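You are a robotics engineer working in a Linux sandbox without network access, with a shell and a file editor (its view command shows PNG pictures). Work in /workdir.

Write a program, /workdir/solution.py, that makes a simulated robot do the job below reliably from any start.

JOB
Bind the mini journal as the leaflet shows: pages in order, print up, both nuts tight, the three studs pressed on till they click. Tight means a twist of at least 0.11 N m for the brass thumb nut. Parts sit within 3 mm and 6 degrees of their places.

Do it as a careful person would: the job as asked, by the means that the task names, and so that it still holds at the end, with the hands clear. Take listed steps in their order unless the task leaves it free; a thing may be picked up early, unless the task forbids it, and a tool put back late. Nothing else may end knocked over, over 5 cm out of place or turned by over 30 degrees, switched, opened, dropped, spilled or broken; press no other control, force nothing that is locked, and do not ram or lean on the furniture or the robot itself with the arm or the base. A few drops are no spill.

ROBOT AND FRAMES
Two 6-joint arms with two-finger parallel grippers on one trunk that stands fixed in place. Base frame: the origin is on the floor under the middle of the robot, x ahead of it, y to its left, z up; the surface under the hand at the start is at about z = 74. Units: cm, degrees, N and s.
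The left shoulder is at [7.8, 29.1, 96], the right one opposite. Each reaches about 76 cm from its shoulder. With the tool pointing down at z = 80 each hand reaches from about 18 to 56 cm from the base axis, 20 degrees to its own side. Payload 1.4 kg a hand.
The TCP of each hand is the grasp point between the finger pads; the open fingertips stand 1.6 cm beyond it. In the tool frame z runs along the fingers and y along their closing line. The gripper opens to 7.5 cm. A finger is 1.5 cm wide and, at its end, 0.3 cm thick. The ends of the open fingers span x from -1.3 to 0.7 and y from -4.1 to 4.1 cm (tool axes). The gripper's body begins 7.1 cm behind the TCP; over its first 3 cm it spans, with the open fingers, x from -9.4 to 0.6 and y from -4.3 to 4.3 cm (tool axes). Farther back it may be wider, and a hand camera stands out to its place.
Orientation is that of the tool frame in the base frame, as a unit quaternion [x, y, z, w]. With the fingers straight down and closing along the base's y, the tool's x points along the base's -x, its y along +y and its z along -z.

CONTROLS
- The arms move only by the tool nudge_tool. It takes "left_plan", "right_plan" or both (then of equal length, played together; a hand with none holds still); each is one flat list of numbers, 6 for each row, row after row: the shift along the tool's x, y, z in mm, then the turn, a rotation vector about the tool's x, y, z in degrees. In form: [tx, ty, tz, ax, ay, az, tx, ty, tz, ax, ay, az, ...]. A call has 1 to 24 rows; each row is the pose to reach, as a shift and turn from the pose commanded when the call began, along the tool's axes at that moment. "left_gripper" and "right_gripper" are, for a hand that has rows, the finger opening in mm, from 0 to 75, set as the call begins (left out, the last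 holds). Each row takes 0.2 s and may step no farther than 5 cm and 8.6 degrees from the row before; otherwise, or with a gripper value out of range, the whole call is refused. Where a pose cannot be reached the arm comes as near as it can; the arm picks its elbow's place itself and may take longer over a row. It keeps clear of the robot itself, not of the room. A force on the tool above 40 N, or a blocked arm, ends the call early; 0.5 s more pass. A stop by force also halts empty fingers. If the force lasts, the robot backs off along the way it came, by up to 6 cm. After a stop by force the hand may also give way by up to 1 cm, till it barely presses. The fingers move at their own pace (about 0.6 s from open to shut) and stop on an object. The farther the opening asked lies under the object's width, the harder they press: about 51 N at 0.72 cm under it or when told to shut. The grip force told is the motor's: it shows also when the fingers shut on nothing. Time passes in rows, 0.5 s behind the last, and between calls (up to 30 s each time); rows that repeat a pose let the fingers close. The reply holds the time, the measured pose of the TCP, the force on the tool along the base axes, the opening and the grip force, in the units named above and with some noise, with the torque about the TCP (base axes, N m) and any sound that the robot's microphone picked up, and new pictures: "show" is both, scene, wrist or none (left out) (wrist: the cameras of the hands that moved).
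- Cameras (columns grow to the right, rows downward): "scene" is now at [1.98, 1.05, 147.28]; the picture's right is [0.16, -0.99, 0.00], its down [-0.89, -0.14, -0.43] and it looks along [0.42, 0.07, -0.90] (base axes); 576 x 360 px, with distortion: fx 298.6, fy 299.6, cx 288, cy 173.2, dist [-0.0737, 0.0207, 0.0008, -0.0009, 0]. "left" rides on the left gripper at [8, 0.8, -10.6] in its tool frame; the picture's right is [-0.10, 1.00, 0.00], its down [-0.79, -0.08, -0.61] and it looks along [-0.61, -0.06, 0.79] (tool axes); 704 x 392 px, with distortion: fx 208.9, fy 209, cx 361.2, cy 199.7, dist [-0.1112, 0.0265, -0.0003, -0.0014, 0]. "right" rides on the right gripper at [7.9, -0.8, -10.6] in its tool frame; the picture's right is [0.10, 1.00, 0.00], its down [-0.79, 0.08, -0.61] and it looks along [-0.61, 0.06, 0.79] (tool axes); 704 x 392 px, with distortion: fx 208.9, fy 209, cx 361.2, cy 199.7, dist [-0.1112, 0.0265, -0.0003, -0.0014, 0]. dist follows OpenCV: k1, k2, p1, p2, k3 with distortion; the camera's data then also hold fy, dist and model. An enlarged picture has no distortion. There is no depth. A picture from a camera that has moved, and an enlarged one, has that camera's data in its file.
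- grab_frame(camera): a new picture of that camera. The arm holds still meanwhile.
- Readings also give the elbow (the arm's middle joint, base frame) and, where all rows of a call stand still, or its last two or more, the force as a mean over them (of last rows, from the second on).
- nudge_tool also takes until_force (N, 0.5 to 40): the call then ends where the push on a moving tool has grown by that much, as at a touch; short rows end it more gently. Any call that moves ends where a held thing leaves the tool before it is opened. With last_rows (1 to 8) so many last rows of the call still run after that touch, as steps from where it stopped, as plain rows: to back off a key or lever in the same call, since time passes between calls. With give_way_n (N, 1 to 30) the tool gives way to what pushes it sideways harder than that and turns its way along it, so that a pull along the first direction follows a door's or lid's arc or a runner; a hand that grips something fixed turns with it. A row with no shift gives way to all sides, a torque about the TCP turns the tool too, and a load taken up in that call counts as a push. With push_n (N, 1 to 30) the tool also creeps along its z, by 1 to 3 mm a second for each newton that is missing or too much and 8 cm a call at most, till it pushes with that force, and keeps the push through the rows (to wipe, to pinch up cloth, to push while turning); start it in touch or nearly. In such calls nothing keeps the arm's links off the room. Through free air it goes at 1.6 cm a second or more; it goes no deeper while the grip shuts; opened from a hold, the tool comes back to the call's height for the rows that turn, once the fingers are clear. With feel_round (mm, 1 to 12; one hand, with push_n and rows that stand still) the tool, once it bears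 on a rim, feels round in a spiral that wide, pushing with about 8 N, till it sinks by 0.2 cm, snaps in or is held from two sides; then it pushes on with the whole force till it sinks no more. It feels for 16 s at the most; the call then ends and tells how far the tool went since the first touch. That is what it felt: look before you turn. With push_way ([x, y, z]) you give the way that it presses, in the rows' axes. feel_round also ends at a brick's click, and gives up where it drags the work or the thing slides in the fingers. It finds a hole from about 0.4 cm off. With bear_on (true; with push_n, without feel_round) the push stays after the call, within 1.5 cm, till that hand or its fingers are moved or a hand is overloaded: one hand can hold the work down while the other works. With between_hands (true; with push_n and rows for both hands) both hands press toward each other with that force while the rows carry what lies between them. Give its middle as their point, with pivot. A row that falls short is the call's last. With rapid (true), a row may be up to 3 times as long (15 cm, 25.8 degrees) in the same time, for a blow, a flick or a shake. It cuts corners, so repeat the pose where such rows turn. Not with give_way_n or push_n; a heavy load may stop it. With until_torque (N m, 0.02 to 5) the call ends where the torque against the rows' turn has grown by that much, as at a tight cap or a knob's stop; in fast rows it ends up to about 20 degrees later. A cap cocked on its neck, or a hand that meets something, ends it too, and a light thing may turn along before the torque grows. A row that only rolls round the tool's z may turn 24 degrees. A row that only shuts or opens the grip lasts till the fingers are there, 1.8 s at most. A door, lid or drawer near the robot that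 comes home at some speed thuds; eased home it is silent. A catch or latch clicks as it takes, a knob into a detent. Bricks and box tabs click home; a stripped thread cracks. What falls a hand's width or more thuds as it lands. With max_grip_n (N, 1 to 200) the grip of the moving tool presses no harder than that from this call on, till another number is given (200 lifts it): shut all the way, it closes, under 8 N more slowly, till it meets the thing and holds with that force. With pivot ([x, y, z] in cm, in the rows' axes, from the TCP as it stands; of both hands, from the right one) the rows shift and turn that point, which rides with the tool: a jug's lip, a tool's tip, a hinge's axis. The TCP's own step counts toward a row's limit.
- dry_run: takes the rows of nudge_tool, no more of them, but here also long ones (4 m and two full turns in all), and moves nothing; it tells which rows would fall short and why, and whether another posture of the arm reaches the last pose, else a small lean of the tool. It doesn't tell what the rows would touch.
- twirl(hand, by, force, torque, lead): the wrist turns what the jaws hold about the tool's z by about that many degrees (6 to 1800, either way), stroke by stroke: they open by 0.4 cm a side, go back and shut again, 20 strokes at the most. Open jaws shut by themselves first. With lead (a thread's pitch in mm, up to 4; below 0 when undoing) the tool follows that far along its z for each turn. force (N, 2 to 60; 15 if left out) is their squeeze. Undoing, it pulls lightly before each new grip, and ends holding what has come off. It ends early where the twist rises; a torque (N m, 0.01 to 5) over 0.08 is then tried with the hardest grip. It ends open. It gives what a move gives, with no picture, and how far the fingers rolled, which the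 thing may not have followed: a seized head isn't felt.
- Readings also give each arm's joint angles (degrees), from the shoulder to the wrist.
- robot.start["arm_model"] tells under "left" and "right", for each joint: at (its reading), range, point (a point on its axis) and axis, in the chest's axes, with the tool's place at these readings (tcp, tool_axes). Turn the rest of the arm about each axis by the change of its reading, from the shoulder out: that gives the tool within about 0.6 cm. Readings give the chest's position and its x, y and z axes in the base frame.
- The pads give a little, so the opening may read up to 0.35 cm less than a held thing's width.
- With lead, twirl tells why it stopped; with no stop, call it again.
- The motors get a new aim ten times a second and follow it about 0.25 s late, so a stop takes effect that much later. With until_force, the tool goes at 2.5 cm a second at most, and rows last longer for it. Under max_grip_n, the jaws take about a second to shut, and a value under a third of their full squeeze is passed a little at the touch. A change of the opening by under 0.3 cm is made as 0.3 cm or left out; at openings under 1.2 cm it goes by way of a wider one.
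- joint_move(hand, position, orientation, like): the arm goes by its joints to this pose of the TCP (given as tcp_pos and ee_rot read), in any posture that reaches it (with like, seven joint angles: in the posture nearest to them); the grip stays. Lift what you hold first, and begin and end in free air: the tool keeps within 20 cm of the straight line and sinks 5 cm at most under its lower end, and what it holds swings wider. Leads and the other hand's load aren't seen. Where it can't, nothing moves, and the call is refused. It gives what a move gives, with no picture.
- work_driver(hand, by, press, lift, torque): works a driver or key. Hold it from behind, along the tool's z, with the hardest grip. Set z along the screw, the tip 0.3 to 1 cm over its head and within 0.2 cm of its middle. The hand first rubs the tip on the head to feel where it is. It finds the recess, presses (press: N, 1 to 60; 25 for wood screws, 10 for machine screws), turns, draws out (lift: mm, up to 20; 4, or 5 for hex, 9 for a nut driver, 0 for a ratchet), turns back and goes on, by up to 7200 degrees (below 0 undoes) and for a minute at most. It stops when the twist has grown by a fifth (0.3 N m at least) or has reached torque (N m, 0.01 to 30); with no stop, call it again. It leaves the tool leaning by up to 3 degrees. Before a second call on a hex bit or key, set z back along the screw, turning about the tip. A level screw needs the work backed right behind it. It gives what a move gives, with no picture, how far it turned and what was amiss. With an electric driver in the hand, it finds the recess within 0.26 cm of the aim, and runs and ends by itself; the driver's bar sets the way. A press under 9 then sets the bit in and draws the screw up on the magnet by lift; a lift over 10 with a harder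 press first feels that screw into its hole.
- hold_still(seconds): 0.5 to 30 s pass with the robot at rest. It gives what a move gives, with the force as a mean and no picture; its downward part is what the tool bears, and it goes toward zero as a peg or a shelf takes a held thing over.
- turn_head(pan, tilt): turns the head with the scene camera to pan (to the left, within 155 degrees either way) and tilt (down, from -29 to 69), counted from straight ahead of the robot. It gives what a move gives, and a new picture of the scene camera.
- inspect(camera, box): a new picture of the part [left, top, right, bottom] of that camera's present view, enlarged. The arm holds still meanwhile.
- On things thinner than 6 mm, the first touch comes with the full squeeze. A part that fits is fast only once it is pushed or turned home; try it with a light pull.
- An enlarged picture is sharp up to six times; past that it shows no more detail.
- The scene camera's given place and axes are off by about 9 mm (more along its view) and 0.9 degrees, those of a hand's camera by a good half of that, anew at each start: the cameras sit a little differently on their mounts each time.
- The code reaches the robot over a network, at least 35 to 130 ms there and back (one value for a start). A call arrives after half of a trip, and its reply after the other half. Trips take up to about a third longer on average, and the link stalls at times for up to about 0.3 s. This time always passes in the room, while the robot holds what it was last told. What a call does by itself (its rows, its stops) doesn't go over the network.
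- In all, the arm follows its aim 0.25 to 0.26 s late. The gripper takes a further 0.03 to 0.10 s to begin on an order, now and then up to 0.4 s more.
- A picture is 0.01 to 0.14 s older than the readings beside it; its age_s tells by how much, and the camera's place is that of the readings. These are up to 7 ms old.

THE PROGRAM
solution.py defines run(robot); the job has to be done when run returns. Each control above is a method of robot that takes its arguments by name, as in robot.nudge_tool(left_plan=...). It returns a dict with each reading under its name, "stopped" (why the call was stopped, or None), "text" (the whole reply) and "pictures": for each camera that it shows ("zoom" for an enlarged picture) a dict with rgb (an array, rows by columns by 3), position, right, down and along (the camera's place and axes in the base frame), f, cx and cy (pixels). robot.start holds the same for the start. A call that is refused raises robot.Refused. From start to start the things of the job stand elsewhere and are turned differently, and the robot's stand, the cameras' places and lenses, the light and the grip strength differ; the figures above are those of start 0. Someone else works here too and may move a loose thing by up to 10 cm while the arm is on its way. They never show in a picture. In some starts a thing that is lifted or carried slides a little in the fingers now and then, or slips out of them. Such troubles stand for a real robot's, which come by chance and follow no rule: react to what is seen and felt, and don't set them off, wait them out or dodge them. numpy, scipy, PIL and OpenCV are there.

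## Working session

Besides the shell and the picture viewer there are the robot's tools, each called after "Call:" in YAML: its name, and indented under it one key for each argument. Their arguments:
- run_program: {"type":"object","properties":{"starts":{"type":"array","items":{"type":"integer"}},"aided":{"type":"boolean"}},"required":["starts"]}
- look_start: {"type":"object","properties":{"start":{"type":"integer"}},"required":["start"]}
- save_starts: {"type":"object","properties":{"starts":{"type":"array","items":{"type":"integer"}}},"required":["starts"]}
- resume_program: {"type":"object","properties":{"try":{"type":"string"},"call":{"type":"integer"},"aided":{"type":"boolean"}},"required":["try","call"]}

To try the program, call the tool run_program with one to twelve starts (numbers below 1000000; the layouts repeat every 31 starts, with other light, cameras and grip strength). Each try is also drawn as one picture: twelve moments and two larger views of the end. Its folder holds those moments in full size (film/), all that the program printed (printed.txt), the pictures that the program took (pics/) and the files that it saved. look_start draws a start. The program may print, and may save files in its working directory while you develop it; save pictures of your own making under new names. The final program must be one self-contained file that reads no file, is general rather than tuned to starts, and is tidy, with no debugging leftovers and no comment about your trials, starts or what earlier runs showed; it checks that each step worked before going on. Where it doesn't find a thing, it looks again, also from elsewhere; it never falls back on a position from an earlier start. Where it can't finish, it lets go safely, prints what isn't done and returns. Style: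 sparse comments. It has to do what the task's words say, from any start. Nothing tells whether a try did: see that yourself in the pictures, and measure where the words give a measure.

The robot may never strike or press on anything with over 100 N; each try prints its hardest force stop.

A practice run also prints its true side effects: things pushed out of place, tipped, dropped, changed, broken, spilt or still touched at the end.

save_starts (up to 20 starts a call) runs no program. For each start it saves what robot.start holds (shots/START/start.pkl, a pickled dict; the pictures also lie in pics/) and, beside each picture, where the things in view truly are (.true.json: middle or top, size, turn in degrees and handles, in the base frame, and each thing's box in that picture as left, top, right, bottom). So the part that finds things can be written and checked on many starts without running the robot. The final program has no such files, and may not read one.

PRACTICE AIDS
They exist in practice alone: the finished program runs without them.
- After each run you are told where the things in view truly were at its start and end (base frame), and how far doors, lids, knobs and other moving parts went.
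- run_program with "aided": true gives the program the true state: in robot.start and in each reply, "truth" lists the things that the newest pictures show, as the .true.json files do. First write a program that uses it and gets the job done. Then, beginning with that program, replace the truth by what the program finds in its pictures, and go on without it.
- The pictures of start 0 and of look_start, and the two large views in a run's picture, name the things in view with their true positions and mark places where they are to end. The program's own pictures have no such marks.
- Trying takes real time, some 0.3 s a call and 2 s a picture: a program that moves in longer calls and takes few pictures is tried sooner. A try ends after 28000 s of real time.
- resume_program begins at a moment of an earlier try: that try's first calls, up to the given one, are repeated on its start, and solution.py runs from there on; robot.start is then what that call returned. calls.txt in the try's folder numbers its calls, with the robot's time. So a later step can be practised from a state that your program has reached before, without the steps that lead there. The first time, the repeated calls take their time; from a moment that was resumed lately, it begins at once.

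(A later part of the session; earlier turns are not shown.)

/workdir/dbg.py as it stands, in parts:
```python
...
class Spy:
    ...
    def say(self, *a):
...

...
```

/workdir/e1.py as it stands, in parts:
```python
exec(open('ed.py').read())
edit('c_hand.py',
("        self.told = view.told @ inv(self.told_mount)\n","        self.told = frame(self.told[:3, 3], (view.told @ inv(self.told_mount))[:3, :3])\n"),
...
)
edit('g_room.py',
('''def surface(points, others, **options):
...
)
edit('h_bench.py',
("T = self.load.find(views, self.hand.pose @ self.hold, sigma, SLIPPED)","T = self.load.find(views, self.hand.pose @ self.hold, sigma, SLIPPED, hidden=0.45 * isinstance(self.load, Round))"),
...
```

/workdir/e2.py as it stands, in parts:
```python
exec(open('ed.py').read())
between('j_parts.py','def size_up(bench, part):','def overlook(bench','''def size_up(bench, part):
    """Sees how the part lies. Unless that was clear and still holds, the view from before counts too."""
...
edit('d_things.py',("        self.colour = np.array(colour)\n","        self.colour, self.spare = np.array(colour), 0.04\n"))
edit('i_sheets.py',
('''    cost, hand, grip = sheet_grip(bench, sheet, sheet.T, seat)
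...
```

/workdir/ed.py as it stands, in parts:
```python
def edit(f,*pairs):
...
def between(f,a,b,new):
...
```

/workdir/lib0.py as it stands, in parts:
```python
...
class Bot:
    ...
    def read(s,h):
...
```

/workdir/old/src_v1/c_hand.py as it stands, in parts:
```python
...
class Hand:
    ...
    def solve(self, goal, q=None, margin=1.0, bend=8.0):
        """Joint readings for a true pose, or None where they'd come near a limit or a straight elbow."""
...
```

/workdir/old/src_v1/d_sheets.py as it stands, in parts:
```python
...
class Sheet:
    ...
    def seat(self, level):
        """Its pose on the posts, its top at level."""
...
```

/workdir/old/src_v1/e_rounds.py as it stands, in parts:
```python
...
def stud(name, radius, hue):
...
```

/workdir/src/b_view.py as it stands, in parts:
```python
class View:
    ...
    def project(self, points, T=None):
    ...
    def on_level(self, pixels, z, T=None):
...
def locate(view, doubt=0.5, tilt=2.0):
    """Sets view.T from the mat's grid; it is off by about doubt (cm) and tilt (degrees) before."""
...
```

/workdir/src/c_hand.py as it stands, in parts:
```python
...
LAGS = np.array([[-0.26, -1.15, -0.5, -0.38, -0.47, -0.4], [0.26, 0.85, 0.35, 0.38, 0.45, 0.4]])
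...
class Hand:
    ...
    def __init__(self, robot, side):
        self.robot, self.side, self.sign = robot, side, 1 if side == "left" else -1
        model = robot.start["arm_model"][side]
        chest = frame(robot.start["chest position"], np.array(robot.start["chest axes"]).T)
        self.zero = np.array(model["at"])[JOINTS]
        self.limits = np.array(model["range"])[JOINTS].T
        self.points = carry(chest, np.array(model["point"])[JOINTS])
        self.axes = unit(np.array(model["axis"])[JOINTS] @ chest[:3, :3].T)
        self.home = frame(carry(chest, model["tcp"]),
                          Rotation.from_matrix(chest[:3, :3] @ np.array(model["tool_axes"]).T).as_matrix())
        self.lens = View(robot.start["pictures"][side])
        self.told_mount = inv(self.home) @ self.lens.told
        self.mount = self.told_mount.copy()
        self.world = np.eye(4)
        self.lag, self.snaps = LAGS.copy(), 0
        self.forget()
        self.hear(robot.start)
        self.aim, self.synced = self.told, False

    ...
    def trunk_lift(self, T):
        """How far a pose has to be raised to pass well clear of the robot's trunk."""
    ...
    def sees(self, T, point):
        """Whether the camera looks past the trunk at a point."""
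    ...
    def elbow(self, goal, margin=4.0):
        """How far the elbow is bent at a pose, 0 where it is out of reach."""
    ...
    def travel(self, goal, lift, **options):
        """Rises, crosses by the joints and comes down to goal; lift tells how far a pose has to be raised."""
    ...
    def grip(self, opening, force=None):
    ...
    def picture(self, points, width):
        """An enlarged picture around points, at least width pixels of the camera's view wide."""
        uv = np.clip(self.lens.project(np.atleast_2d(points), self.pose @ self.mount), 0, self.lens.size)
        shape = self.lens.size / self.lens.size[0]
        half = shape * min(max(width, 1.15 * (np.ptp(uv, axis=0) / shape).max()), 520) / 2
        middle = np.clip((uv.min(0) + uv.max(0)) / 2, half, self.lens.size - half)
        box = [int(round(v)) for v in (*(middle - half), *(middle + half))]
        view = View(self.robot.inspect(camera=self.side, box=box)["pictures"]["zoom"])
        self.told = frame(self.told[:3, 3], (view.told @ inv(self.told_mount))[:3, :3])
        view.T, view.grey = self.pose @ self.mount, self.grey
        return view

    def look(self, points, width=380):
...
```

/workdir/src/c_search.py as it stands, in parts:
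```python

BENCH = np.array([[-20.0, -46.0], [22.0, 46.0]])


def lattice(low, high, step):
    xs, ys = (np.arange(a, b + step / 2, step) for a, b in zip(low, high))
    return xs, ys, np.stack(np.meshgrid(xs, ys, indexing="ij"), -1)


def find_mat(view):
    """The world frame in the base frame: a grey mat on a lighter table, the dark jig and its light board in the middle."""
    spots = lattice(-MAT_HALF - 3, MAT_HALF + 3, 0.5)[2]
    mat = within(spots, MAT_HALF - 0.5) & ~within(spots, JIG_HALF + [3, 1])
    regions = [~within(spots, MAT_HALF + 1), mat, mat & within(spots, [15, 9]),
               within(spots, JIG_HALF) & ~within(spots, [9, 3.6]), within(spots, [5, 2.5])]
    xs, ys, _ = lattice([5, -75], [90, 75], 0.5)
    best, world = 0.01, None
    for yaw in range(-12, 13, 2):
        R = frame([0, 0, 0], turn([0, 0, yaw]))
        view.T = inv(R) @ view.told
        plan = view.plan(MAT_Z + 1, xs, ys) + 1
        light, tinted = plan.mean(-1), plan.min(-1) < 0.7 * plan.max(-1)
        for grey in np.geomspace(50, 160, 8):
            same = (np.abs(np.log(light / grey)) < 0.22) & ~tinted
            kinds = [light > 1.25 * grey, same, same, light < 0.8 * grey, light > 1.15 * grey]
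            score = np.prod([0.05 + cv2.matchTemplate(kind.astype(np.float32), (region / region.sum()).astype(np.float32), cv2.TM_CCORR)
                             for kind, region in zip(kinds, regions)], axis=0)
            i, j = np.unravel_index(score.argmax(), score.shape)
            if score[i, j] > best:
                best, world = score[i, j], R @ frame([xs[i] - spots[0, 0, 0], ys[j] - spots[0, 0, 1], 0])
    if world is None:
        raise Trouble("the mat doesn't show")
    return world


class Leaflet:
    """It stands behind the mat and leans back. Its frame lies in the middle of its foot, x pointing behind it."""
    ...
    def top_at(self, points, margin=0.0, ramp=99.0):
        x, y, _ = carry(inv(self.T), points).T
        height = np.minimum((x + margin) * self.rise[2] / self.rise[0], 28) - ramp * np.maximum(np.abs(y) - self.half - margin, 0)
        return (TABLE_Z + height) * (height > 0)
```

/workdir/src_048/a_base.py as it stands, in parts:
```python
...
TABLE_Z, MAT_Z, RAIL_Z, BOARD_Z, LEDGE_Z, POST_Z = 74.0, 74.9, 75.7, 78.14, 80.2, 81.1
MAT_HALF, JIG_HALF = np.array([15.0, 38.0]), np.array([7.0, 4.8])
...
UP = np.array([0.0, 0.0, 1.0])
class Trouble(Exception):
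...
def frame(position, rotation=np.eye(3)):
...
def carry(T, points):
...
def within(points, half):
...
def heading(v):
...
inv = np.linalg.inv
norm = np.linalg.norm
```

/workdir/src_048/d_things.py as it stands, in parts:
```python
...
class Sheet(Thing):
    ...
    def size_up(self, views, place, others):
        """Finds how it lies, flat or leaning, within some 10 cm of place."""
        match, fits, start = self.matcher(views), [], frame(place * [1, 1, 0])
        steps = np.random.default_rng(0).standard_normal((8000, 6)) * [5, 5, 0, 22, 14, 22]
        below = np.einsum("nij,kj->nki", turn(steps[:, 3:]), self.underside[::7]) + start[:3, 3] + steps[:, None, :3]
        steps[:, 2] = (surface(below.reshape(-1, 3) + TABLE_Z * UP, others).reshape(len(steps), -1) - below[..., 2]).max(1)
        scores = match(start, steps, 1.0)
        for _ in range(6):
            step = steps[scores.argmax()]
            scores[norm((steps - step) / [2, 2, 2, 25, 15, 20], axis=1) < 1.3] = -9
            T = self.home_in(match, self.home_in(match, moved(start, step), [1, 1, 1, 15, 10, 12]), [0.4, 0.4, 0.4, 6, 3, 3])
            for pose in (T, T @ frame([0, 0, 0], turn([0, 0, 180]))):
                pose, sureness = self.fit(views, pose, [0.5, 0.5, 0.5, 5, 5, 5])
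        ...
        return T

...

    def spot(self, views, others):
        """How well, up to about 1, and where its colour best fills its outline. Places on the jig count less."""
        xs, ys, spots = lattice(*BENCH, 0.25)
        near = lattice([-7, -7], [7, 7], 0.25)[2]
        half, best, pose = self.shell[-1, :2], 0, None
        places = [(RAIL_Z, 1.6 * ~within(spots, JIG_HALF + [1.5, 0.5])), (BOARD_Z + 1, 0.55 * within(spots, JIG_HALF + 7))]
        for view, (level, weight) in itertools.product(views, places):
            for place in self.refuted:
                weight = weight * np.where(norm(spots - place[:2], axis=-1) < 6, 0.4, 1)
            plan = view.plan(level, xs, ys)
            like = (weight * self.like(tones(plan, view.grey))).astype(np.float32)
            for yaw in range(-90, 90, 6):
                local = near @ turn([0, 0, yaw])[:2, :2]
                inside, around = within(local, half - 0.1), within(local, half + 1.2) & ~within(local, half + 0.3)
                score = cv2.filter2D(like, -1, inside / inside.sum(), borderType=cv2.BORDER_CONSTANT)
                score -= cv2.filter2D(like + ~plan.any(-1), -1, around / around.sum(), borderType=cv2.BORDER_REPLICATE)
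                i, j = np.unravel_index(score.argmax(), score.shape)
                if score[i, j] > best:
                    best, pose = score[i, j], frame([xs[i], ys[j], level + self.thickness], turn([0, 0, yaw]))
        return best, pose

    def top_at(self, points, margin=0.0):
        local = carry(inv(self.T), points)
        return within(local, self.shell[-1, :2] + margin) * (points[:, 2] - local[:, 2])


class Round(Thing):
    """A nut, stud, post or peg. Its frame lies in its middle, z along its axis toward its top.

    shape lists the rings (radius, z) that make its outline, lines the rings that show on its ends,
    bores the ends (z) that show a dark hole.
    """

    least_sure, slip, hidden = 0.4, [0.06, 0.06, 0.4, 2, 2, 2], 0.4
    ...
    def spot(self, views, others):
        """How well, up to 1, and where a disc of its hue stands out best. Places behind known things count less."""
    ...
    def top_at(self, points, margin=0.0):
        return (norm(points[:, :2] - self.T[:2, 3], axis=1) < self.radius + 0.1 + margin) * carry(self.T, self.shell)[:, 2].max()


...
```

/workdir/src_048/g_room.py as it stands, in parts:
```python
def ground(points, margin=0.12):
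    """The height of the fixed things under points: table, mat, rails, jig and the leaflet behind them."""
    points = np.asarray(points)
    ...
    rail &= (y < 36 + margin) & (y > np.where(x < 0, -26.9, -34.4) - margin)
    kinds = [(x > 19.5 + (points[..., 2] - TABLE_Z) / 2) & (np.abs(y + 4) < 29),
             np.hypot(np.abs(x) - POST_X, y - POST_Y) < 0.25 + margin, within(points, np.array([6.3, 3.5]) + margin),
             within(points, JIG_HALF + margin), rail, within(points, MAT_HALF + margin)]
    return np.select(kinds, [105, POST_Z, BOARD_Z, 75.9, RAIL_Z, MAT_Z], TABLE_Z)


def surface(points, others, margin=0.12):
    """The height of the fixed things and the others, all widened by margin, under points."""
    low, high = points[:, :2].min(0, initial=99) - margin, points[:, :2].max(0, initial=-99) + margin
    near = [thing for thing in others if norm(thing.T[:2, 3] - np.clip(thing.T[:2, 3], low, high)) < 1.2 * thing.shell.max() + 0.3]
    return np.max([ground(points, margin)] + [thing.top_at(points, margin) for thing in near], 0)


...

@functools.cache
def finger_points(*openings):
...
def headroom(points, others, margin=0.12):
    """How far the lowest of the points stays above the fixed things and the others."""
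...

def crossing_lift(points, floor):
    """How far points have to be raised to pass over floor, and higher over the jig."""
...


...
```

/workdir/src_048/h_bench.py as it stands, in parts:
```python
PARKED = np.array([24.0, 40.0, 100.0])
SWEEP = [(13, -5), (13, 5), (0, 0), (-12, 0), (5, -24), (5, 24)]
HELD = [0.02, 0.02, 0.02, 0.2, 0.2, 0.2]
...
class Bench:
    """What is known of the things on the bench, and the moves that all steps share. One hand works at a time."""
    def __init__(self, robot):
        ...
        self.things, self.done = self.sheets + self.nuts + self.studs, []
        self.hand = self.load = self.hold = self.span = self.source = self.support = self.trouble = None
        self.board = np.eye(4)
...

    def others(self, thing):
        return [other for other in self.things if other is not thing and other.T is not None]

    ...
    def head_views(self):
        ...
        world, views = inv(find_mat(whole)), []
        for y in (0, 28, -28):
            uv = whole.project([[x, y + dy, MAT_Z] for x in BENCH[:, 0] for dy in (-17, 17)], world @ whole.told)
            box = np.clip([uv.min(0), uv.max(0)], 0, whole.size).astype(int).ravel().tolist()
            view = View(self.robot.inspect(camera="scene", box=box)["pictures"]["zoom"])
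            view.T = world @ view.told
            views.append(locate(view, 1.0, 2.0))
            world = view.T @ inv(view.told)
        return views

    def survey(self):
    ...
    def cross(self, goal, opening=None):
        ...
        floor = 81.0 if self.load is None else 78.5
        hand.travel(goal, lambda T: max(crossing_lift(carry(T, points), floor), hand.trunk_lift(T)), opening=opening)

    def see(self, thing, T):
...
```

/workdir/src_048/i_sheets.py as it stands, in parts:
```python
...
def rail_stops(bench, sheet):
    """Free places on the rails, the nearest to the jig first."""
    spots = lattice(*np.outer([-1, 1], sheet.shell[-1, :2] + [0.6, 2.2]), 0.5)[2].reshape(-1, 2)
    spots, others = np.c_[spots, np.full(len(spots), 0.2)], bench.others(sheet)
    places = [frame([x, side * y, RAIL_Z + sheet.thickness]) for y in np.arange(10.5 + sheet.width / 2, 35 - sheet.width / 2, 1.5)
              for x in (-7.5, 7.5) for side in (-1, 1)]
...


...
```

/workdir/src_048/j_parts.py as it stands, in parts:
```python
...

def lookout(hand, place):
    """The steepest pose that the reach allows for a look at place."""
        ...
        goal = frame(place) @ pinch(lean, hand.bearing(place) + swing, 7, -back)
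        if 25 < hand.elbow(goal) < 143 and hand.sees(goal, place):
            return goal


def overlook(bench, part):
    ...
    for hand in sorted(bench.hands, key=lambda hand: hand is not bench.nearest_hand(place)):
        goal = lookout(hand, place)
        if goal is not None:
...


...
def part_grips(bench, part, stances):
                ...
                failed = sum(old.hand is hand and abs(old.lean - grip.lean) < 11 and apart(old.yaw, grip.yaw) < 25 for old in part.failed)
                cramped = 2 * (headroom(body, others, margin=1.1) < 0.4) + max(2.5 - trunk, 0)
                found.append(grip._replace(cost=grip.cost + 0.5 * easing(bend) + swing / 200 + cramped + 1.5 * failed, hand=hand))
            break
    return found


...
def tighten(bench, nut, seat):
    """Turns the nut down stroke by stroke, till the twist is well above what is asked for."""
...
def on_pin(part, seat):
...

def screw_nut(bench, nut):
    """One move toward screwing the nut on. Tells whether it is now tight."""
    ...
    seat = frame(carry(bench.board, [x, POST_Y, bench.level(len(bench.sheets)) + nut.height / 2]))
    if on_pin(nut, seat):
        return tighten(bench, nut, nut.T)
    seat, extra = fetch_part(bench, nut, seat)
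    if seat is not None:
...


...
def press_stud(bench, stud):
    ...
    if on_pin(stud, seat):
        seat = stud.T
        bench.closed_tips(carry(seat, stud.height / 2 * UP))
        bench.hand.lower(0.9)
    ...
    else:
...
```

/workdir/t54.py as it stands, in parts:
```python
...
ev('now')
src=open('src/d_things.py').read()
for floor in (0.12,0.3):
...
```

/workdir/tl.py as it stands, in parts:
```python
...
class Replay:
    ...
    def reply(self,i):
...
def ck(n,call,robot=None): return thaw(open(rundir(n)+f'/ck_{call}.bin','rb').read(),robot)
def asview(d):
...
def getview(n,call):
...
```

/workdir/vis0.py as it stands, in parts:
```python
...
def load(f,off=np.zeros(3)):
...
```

```bash
cd /workdir && python3 - <<'E'
exec(open('ed.py').read())
edit('c_hand.py',
("""        self.told = frame(self.told[:3, 3], (view.told @ inv(self.told_mount))[:3, :3])
        view.T, view.grey = self.pose @ self.mount, self.grey
        return view
""","""        self.catch_up(view.told @ inv(self.told_mount))
        view.T, view.grey = self.pose @ self.mount, self.grey
        return view

    def catch_up(self, told):
        \"\"\"The arm may have crept since its reading. A picture tells its pose anew, but for a fixed offset that is learnt.\"\"\"
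        lever = np.eye(3) - told[:3, :3] @ self.home[:3, :3].T
        self.offset += lever.T @ np.c_[lever, told[:3, 3] - self.reply[self.side + "_tcp_pos"]]
        self.told = frame(told[:3, 3] - lever @ np.linalg.solve(self.offset[:, :3], self.offset[:, 3]), told[:3, :3])
"""),
("        self.lag, self.snaps = LAGS.copy(), 0\n","        self.lag, self.snaps, self.offset = LAGS.copy(), 0, 0.1 * np.eye(3, 4)\n"))
edit('g_room.py',
("table, mat, rails, jig and the leaflet behind them.","table, mat, rails and jig."),
("""    kinds = [(x > 19.5 + (points[..., 2] - TABLE_Z) / 2) & (np.abs(y + 4) < 29),
             np.hypot(""","""    kinds = [np.hypot("""),
("[105, POST_Z,","[POST_Z,"),
("""def crossing_lift(""",'''def past_journal(eye, point):
    """Whether the line of sight passes the journal in its jig."""
    line = np.linspace(eye, point, 24)
    return not (within(line, [6.0, 3.2]) & (line[:, 2] < min(LEDGE_Z, line[0, 2] + 1)) & (point[2] < BOARD_Z)).any()


def crossing_lift('''))
edit('c_search.py',("BENCH = np.array([[-20.0, -46.0], [22.0, 46.0]])","BENCH = np.array([[-20.0, -46.0], [30.0, 46.0]])"))
edit('g_room.py',("(line[:, 2] < min(LEDGE_Z, line[0, 2] + 1)) & (point[2] < BOARD_Z)).any()","(line[:, 2] < LEDGE_Z)).any() or point[2] > BOARD_Z"))
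edit('h_bench.py',
("self.hand = self.load = self.hold = self.span = self.source = self.support = self.trouble = None","self.leaflet = self.hand = self.load = self.hold = self.span = self.source = self.support = self.trouble = None"),
("return [other for other in self.things if other is not thing and other.T is not None]","return [other for other in [*self.things, self.leaflet] if other is not thing and other.T is not None]"),
("""        for y in (0, 28, -28):
            uv = whole.project([[x, y + dy, MAT_Z] for x in BENCH[:, 0] for dy in (-17, 17)], world @ whole.told)
""","""        for xs, ys in HEAD_ZOOMS:
            uv = whole.project([[x, y, MAT_Z] for x in xs for y in ys], world @ whole.told)
"""),
("""            views.append(locate(view, 1.0, 2.0))
            world = view.T @ inv(view.told)
        return views
""","""            view.grey = views[0].grey if views else None
            views.append(locate(view, 1.0, 2.0) if xs[0] < 0 else view)
            world = view.T @ inv(view.told)
        return views
"""),
("""            raise Trouble("the mat doesn't show")
""","""            raise Trouble("the mat doesn't show")
        self.leaflet = self.leaflet or Leaflet(views[-1])
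        say("   leaflet", self.leaflet.T[:2, 3], heading(self.leaflet.T[:3, 0]))  #D
"""),
("SWEEP = [(13, -5),","HEAD_ZOOMS = [((-20, 22), (-17, 17)), ((-20, 22), (11, 45)), ((-20, 22), (-45, -11)), ((12, 39), (-42, 42))]\nSWEEP = [(13, -5),"),
("""        hand.travel(goal, lambda T: max(crossing_lift(carry(T, points), floor), hand.trunk_lift(T)), opening=opening)
""","""
        def lift(T):
            at = carry(T, points)
            return max(crossing_lift(at, floor), hand.trunk_lift(T), (self.leaflet.top_at(at, 1.3, 2.5) - at[:, 2]).max())

        hand.travel(goal, lift, opening=opening)
"""))
edit('j_parts.py',
("def lookout(hand, place):","def lookout(hand, place, others):"),
("""        if 25 < hand.elbow(goal) < 143 and hand.sees(goal, place):
            return goal
""","""        if 25 < hand.elbow(goal) < 143 and hand.sees(goal, place) and past_journal(carry(goal, hand.mount[:3, 3]), place):
            if headroom(carry(goal, np.vstack([hand.body, finger_points(5)])), others, margin=1.3) > 0:
                return goal
"""),
("goal = lookout(hand, place)","goal = lookout(hand, place, bench.others(part))"),
("""                cramped = 2 * (headroom(body, others, margin=1.1) < 0.4) + max(2.5 - trunk, 0)
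""","""                cramped = 2 * (headroom(body, others, margin=1.1) < 0.4) + max(2.5 - trunk, 0)
                cramped += 8 * (not past_journal(carry(grip.goal, hand.mount[:3, 3]), place))
"""),
("""    if on_pin(nut, seat):
        return tighten(bench, nut, nut.T)
""","""    if on_pin(nut, seat):
        return tighten(bench, nut, pinned(nut, seat))
"""),
("        seat = stud.T\n","        seat = pinned(stud, seat)\n"),
("""def screw_nut(bench, nut):""",'''def pinned(part, seat):
    """The seat, put right by where the part was found on it."""
    return frame([*part.T[:2, 3], seat[2, 3]]) if norm(part.T[:2, 3] - seat[:2, 3]) < 0.25 else seat


def screw_nut(bench, nut):'''))
between('d_things.py','''    def spot(self, views, others):
        """How well, up to 1, and where a disc''','    def top_at(self, points, margin=0.0):\n        return (norm(points[:, :2] - self.T','''    def spot(self, views, others):
        """How well, up to 1, and where a disc of its hue stands out best, on the bench or on the journal."""
        bench, journal = lattice(*BENCH, 0.15), lattice([-8, -6], [8, 6], 0.15)
        away = norm(lattice([-2.4, -2.4], [2.4, 2.4], 0.15)[2], axis=-1)
        disc, ring = away < self.radius, np.abs(away - self.radius - 0.9) < 0.4
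        best, pose, stack = 0, None, surface(np.zeros((1, 3)), [other for other in others if isinstance(other, Sheet)])[0]
        for (xs, ys, spots), level in ((bench, MAT_Z + 0.6), (journal, stack + 0.6 * self.height)):
            points = np.dstack([spots, np.full(spots.shape[:2], level)])
            if spots is journal[2]:
                weight = 0.9 * within(spots, [5.6, 2.9]) * (stack > LEDGE_Z - 0.5)
            else:
                weight = 1.0 * within(spots - BENCH.mean(0), np.ptp(BENCH, axis=0) / 2 - 2)
                weight *= surface(points.reshape(-1, 3), others, margin=0).reshape(weight.shape) < 77
            for other in others:
                if isinstance(other, Round) and (other.hue == self.hue).all():
                    weight *= norm(spots - other.T[:2, 3], axis=-1) > 1.5
            for place in self.refuted:
                weight *= 1 - 0.7 * (norm(spots - place[:2], axis=-1) < 1.5)
            for view in views:
                plan = view.plan(level, xs, ys)
                blob = self.blob(plan, view.grey, self.radius / 0.15, 0.18)
                if spots is journal[2]:
                    blob *= within(spots, [6.2, 3.5])
                else:
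                    blob[blob > 0] *= np.where(behind(view, points[blob > 0], others), 0.45, 1)
                score = weight * (cv2.filter2D(blob, -1, disc / disc.sum()) - 2 * cv2.filter2D(blob + ~plan.any(-1), -1, ring / ring.sum()))
                at = np.unravel_index(score.argmax(), score.shape)
                if score[at] > best:
                    under = stack if spots is journal[2] else MAT_Z if within(points[at], MAT_HALF + 0.1) else TABLE_Z
                    best, pose = score[at], frame(view.on_level(view.project(points[at]), under + self.height / 2))
        return best, pose

''')
edit('g_room.py',('''@functools.cache''','''def behind(view, points, others):
    """Which points are seen behind or on known things."""
    eye = view.T[:3, 3]
    ats = [eye + (points - eye) * (z - eye[2]) / (points[:, 2:] - eye[2]) for z in (75.0, 75.6, 77, 78, 80)]
    return np.any([surface(at, others) >= at[:, 2] for at in ats], axis=0)


@functools.cache'''))
edit('d_things.py',
("""        places = [(RAIL_Z, 1.6 * ~within(spots, JIG_HALF + [1.5, 0.5])),""","""        free = ~within(spots, JIG_HALF + [1.5, 0.5]) & (surface(np.c_[spots.reshape(-1, 2), 0 * spots.flat[::2]], others) < 81).reshape(spots.shape[:2])
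        places = [(RAIL_Z, 1.6 * free),"""))
E
sed -i 's/def lattice(low, high, step):/def lattice(low, high, step):/' src/c_search.py; cat build.sh; cat x8.py; cat x4.py; ls t3*.py t6*.py
```

```text
#!/bin/bash
# build.sh [exp.py [RUNNO CALL]]; lines ending in #D are dropped from the final build
cd /workdir
if [ -n "$1" ]; then cat src/[a-y]_*.py $1 dbg.py > solution.py; else cat src/[a-z]_*.py | grep -v '#D$' > solution.py; fi
if [ -n "$2" ]; then echo "RESUME = ($3, '$(base64 -w0 runs/$2/ck_$3.bin)')" >> solution.py; fi
python3 -m py_compile solution.py


LIMIT = 1500


def sabotage(bench):
    """Practice only: lets some things go once, somewhere along their way."""
    random, dropped = np.random.default_rng(int(1000 * sum(bench.robot.start["left_tcp_pos"]))), set()
    plain = Hand.send

    def send(hand, aims, opening=None, **options):
        thing = bench.load
        if thing is not None and thing.name not in dropped and len(aims) > 12:
            dropped.add(thing.name)
            if random.random() < (0.15 if isinstance(thing, Sheet) else 0.25):
                n = int(random.uniform(2, len(aims) - 2))
                plain(hand, aims[:n], opening, **options)
                say("SABOTAGE at", thing.name, (hand.pose @ bench.hold)[:3, 3])
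                plain(hand, [hand.aim] * 3, bench.span + 0.6)
                raise Trouble("let go")
        return plain(hand, aims, opening, **options)
    Hand.send = send


def main(robot):
    bench = Bench(robot)
    sabotage(bench)
    try:
        bench.prepare()
        say("world", bench.hands[0].world[:2, 3], *[(t.name, None if t.T is None else t.T[:2, 3].round(1).tolist()) for t in bench.things[11:]])
        work(bench)
    except (Trouble, robot.Refused) as trouble:
        bench.trouble = trouble
    wind_up(bench)


def again(robot, bench):
    work(bench)
    wind_up(bench)


LIMIT = 1500


def main(robot):
    bench = Bench(robot)
    try:
        bench.prepare()
        say("world", bench.hands[0].world[:2, 3], *[(t.name, None if t.T is None else t.T[:2, 3].round(1).tolist()) for t in bench.things[11:]])
        work(bench)
    except (Trouble, robot.Refused) as trouble:
        bench.trouble = trouble
    wind_up(bench)


def again(robot, bench):
    work(bench)
    wind_up(bench)
t3.py
t30.py
t31.py
t32.py
t33.py
t34.py
t35.py
t36.py
t37.py
t6.py
t60.py
t61.py
t62.py
t63.py
t64.py
t65.py
t66.py
```

```bash
cd /workdir && python3 - <<'E'
exec(open('ed.py').read())
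edit('g_room.py',("""    low, high = points[:, :2].min(0, initial=99) - margin, points[:, :2].max(0, initial=-99) + margin
""","""    plan = points[..., :2].reshape(-1, 2)
    low, high = plan.min(0, initial=99) - margin, plan.max(0, initial=-99) + margin
"""))
edit('c_search.py',("        x, y, _ = carry(inv(self.T), points).T\n","        x, y, _ = np.moveaxis(carry(inv(self.T), points), -1, 0)\n"))
edit('d_things.py',
("(points[:, 2] - local[:, 2])","(points[..., 2] - local[..., 2])"),
("(norm(points[:, :2] - self.T[:2, 3], axis=1) < self.radius + 0.1","(norm(points[..., :2] - self.T[:2, 3], axis=-1) < self.radius + 0.1"),
("(surface(np.c_[spots.reshape(-1, 2), 0 * spots.flat[::2]], others) < 81).reshape(spots.shape[:2])","(surface(at_level(spots, RAIL_Z), others) < 78)"),
("            points = np.dstack([spots, np.full(spots.shape[:2], level)])\n","            points = at_level(spots, level)\n"),
("surface(points.reshape(-1, 3), others, margin=0).reshape(weight.shape) < 77","surface(points, others, margin=0) < 77"),
("(stack > LEDGE_Z - 0.5)","(stack > LEDGE_Z - 0.35)"),
("(surface(below.reshape(-1, 3) + TABLE_Z * UP, others).reshape(len(steps), -1) - below[..., 2])","(surface(below + TABLE_Z * UP, others) - below[..., 2])"))
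edit('c_search.py',("def find_mat(view):","""def at_level(spots, z):
    return np.concatenate([spots, np.full((*spots.shape[:-1], 1), z)], -1)


def find_mat(view):"""))
edit('i_sheets.py',("""[2].reshape(-1, 2)
    spots, others = np.c_[spots, np.full(len(spots), 0.2)], bench.others(sheet)
""","""[2]
    spots, others = at_level(spots, 0.2), bench.others(sheet)
"""))
E
cat > t84.py <<'E'
exec(open('tl.py').read())
say=lambda *a:None
H=dict(pickle.load(open('heads2.pkl','rb')))
def whole(run):
    v=asview(H[run][3]); v.rgb=v.rgb.astype(np.float32); return v
def truth(R,c):
    for _,_,r in R.log[c::-1]:
        t=r.get('truth'); t=t['things'] if isinstance(t,dict) else t or []
        t=[(x['name'],x['centre']) for x in t if 'nut' in x['name'] or 'stud' in x['name']]
        if len(t)==5: return t
for run,c,ckn,name in [('48_157',1004,932,'red stud'),('48_157',650,632,'far nut'),('48_162',385,345,'near nut'),('48_176',473,448,'near nut'),('48_183',502,478,'far nut'),('48_174',588,557,'far nut')]:
    R=Replay(run); b=ck(run,ckn,R); b.leaflet=Leaflet(whole(run))
    views=[getview(run,k) for k in (c-2,c-1,c)]
    t=[x for x in b.things if x.name==name][0]; t.T=None; t.refuted=()
    t0=time.time(); s,T=t.spot(views,b.others(t)); o=-b.hands[0].world[:3,3]; o=np.round((o-[2.5,3.5,0])/5)*5+[2.5,3.5,0]
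    print(run,name,round(s,2),T[:3,3],[ (np.array(p)-o).round(1).tolist() for n,p in truth(R,c-1) or [] if name.split()[-1] in n and ('nut' in n or name.split()[0] in n)],round(time.time()-t0,1))
if len(sys.argv)>1:
  for run in H:
    R=Replay(run); b=Bench(R); b.leaflet=Leaflet(whole(run)); old=ck(run,min(int(f.split('_')[-1][:-4]) for f in glob.glob(R.d+'/ck_*.bin')),R)
    views=[asview(d) for d in H[run]]
    for v in views: v.rgb=v.rgb.astype(np.float32)
    line=''
    for t,o in zip(b.things,old.things):
        s,t.T=t.spot(views,b.others(t)); d=min(norm(t.T[:2,3]-x.T[:2,3]) for x in (old.nuts if t in b.nuts else [o]) if x.T is not None)
        if s<0.75 or d>0.5: line+=f' {t.name} {s:.2f} {d:.1f}'
    print(run,line)
E
time python3 t84.py all
```

```text
Still running in the background as job /tmp/bash_jobs.1000/53a720f8b351 (pid 12545).
```

```bash
cd /workdir; cat /tmp/bash_jobs.1000/53a720f8b351/rc; cat /tmp/bash_jobs.1000/53a720f8b351/stdout | tail -80; cat /tmp/bash_jobs.1000/53a720f8b351/stderr | tail -20; ps aux | grep python | head
```

```text
agent    12577  0.0  0.0   4320  2676 ?        S    14:15   0:00 grep pythoncat: /tmp/bash_jobs.1000/53a720f8b351/rc: No such file or directory
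```

```bash
cd /workdir; wc -l src/*; cat t84.py
```

```text
   103 src/a_base.py
   226 src/b_view.py
   339 src/c_hand.py
    73 src/c_search.py
   396 src/d_things.py
    82 src/g_room.py
   233 src/h_bench.py
   249 src/i_sheets.py
   358 src/j_parts.py
    75 src/k_job.py
    10 src/z_run.py
  2144 total
exec(open('tl.py').read())
say=lambda *a:None
H=dict(pickle.load(open('heads2.pkl','rb')))
def whole(run):
    v=asview(H[run][3]); v.rgb=v.rgb.astype(np.float32); return v
def truth(R,c):
    for _,_,r in R.log[c::-1]:
        t=r.get('truth'); t=t['things'] if isinstance(t,dict) else t or []
        t=[(x['name'],x['centre']) for x in t if 'nut' in x['name'] or 'stud' in x['name']]
        if len(t)==5: return t
for run,c,ckn,name in [('48_157',1004,932,'red stud'),('48_157',650,632,'far nut'),('48_162',385,345,'near nut'),('48_176',473,448,'near nut'),('48_183',502,478,'far nut'),('48_174',588,557,'far nut')]:
    R=Replay(run); b=ck(run,ckn,R); b.leaflet=Leaflet(whole(run))
    views=[getview(run,k) for k in (c-2,c-1,c)]
    t=[x for x in b.things if x.name==name][0]; t.T=None; t.refuted=()
    t0=time.time(); s,T=t.spot(views,b.others(t)); o=-b.hands[0].world[:3,3]; o=np.round((o-[2.5,3.5,0])/5)*5+[2.5,3.5,0]
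    print(run,name,round(s,2),T[:3,3],[ (np.array(p)-o).round(1).tolist() for n,p in truth(R,c-1) or [] if name.split()[-1] in n and ('nut' in n or name.split()[0] in n)],round(time.time()-t0,1))
if len(sys.argv)>1:
  for run in H:
    R=Replay(run); b=Bench(R); b.leaflet=Leaflet(whole(run)); old=ck(run,min(int(f.split('_')[-1][:-4]) for f in glob.glob(R.d+'/ck_*.bin')),R)
    views=[asview(d) for d in H[run]]
    for v in views: v.rgb=v.rgb.astype(np.float32)
    line=''
    for t,o in zip(b.things,old.things):
        s,t.T=t.spot(views,b.others(t)); d=min(norm(t.T[:2,3]-x.T[:2,3]) for x in (old.nuts if t in b.nuts else [o]) if x.T is not None)
        if s<0.75 or d>0.5: line+=f' {t.name} {s:.2f} {d:.1f}'
    print(run,line)
```

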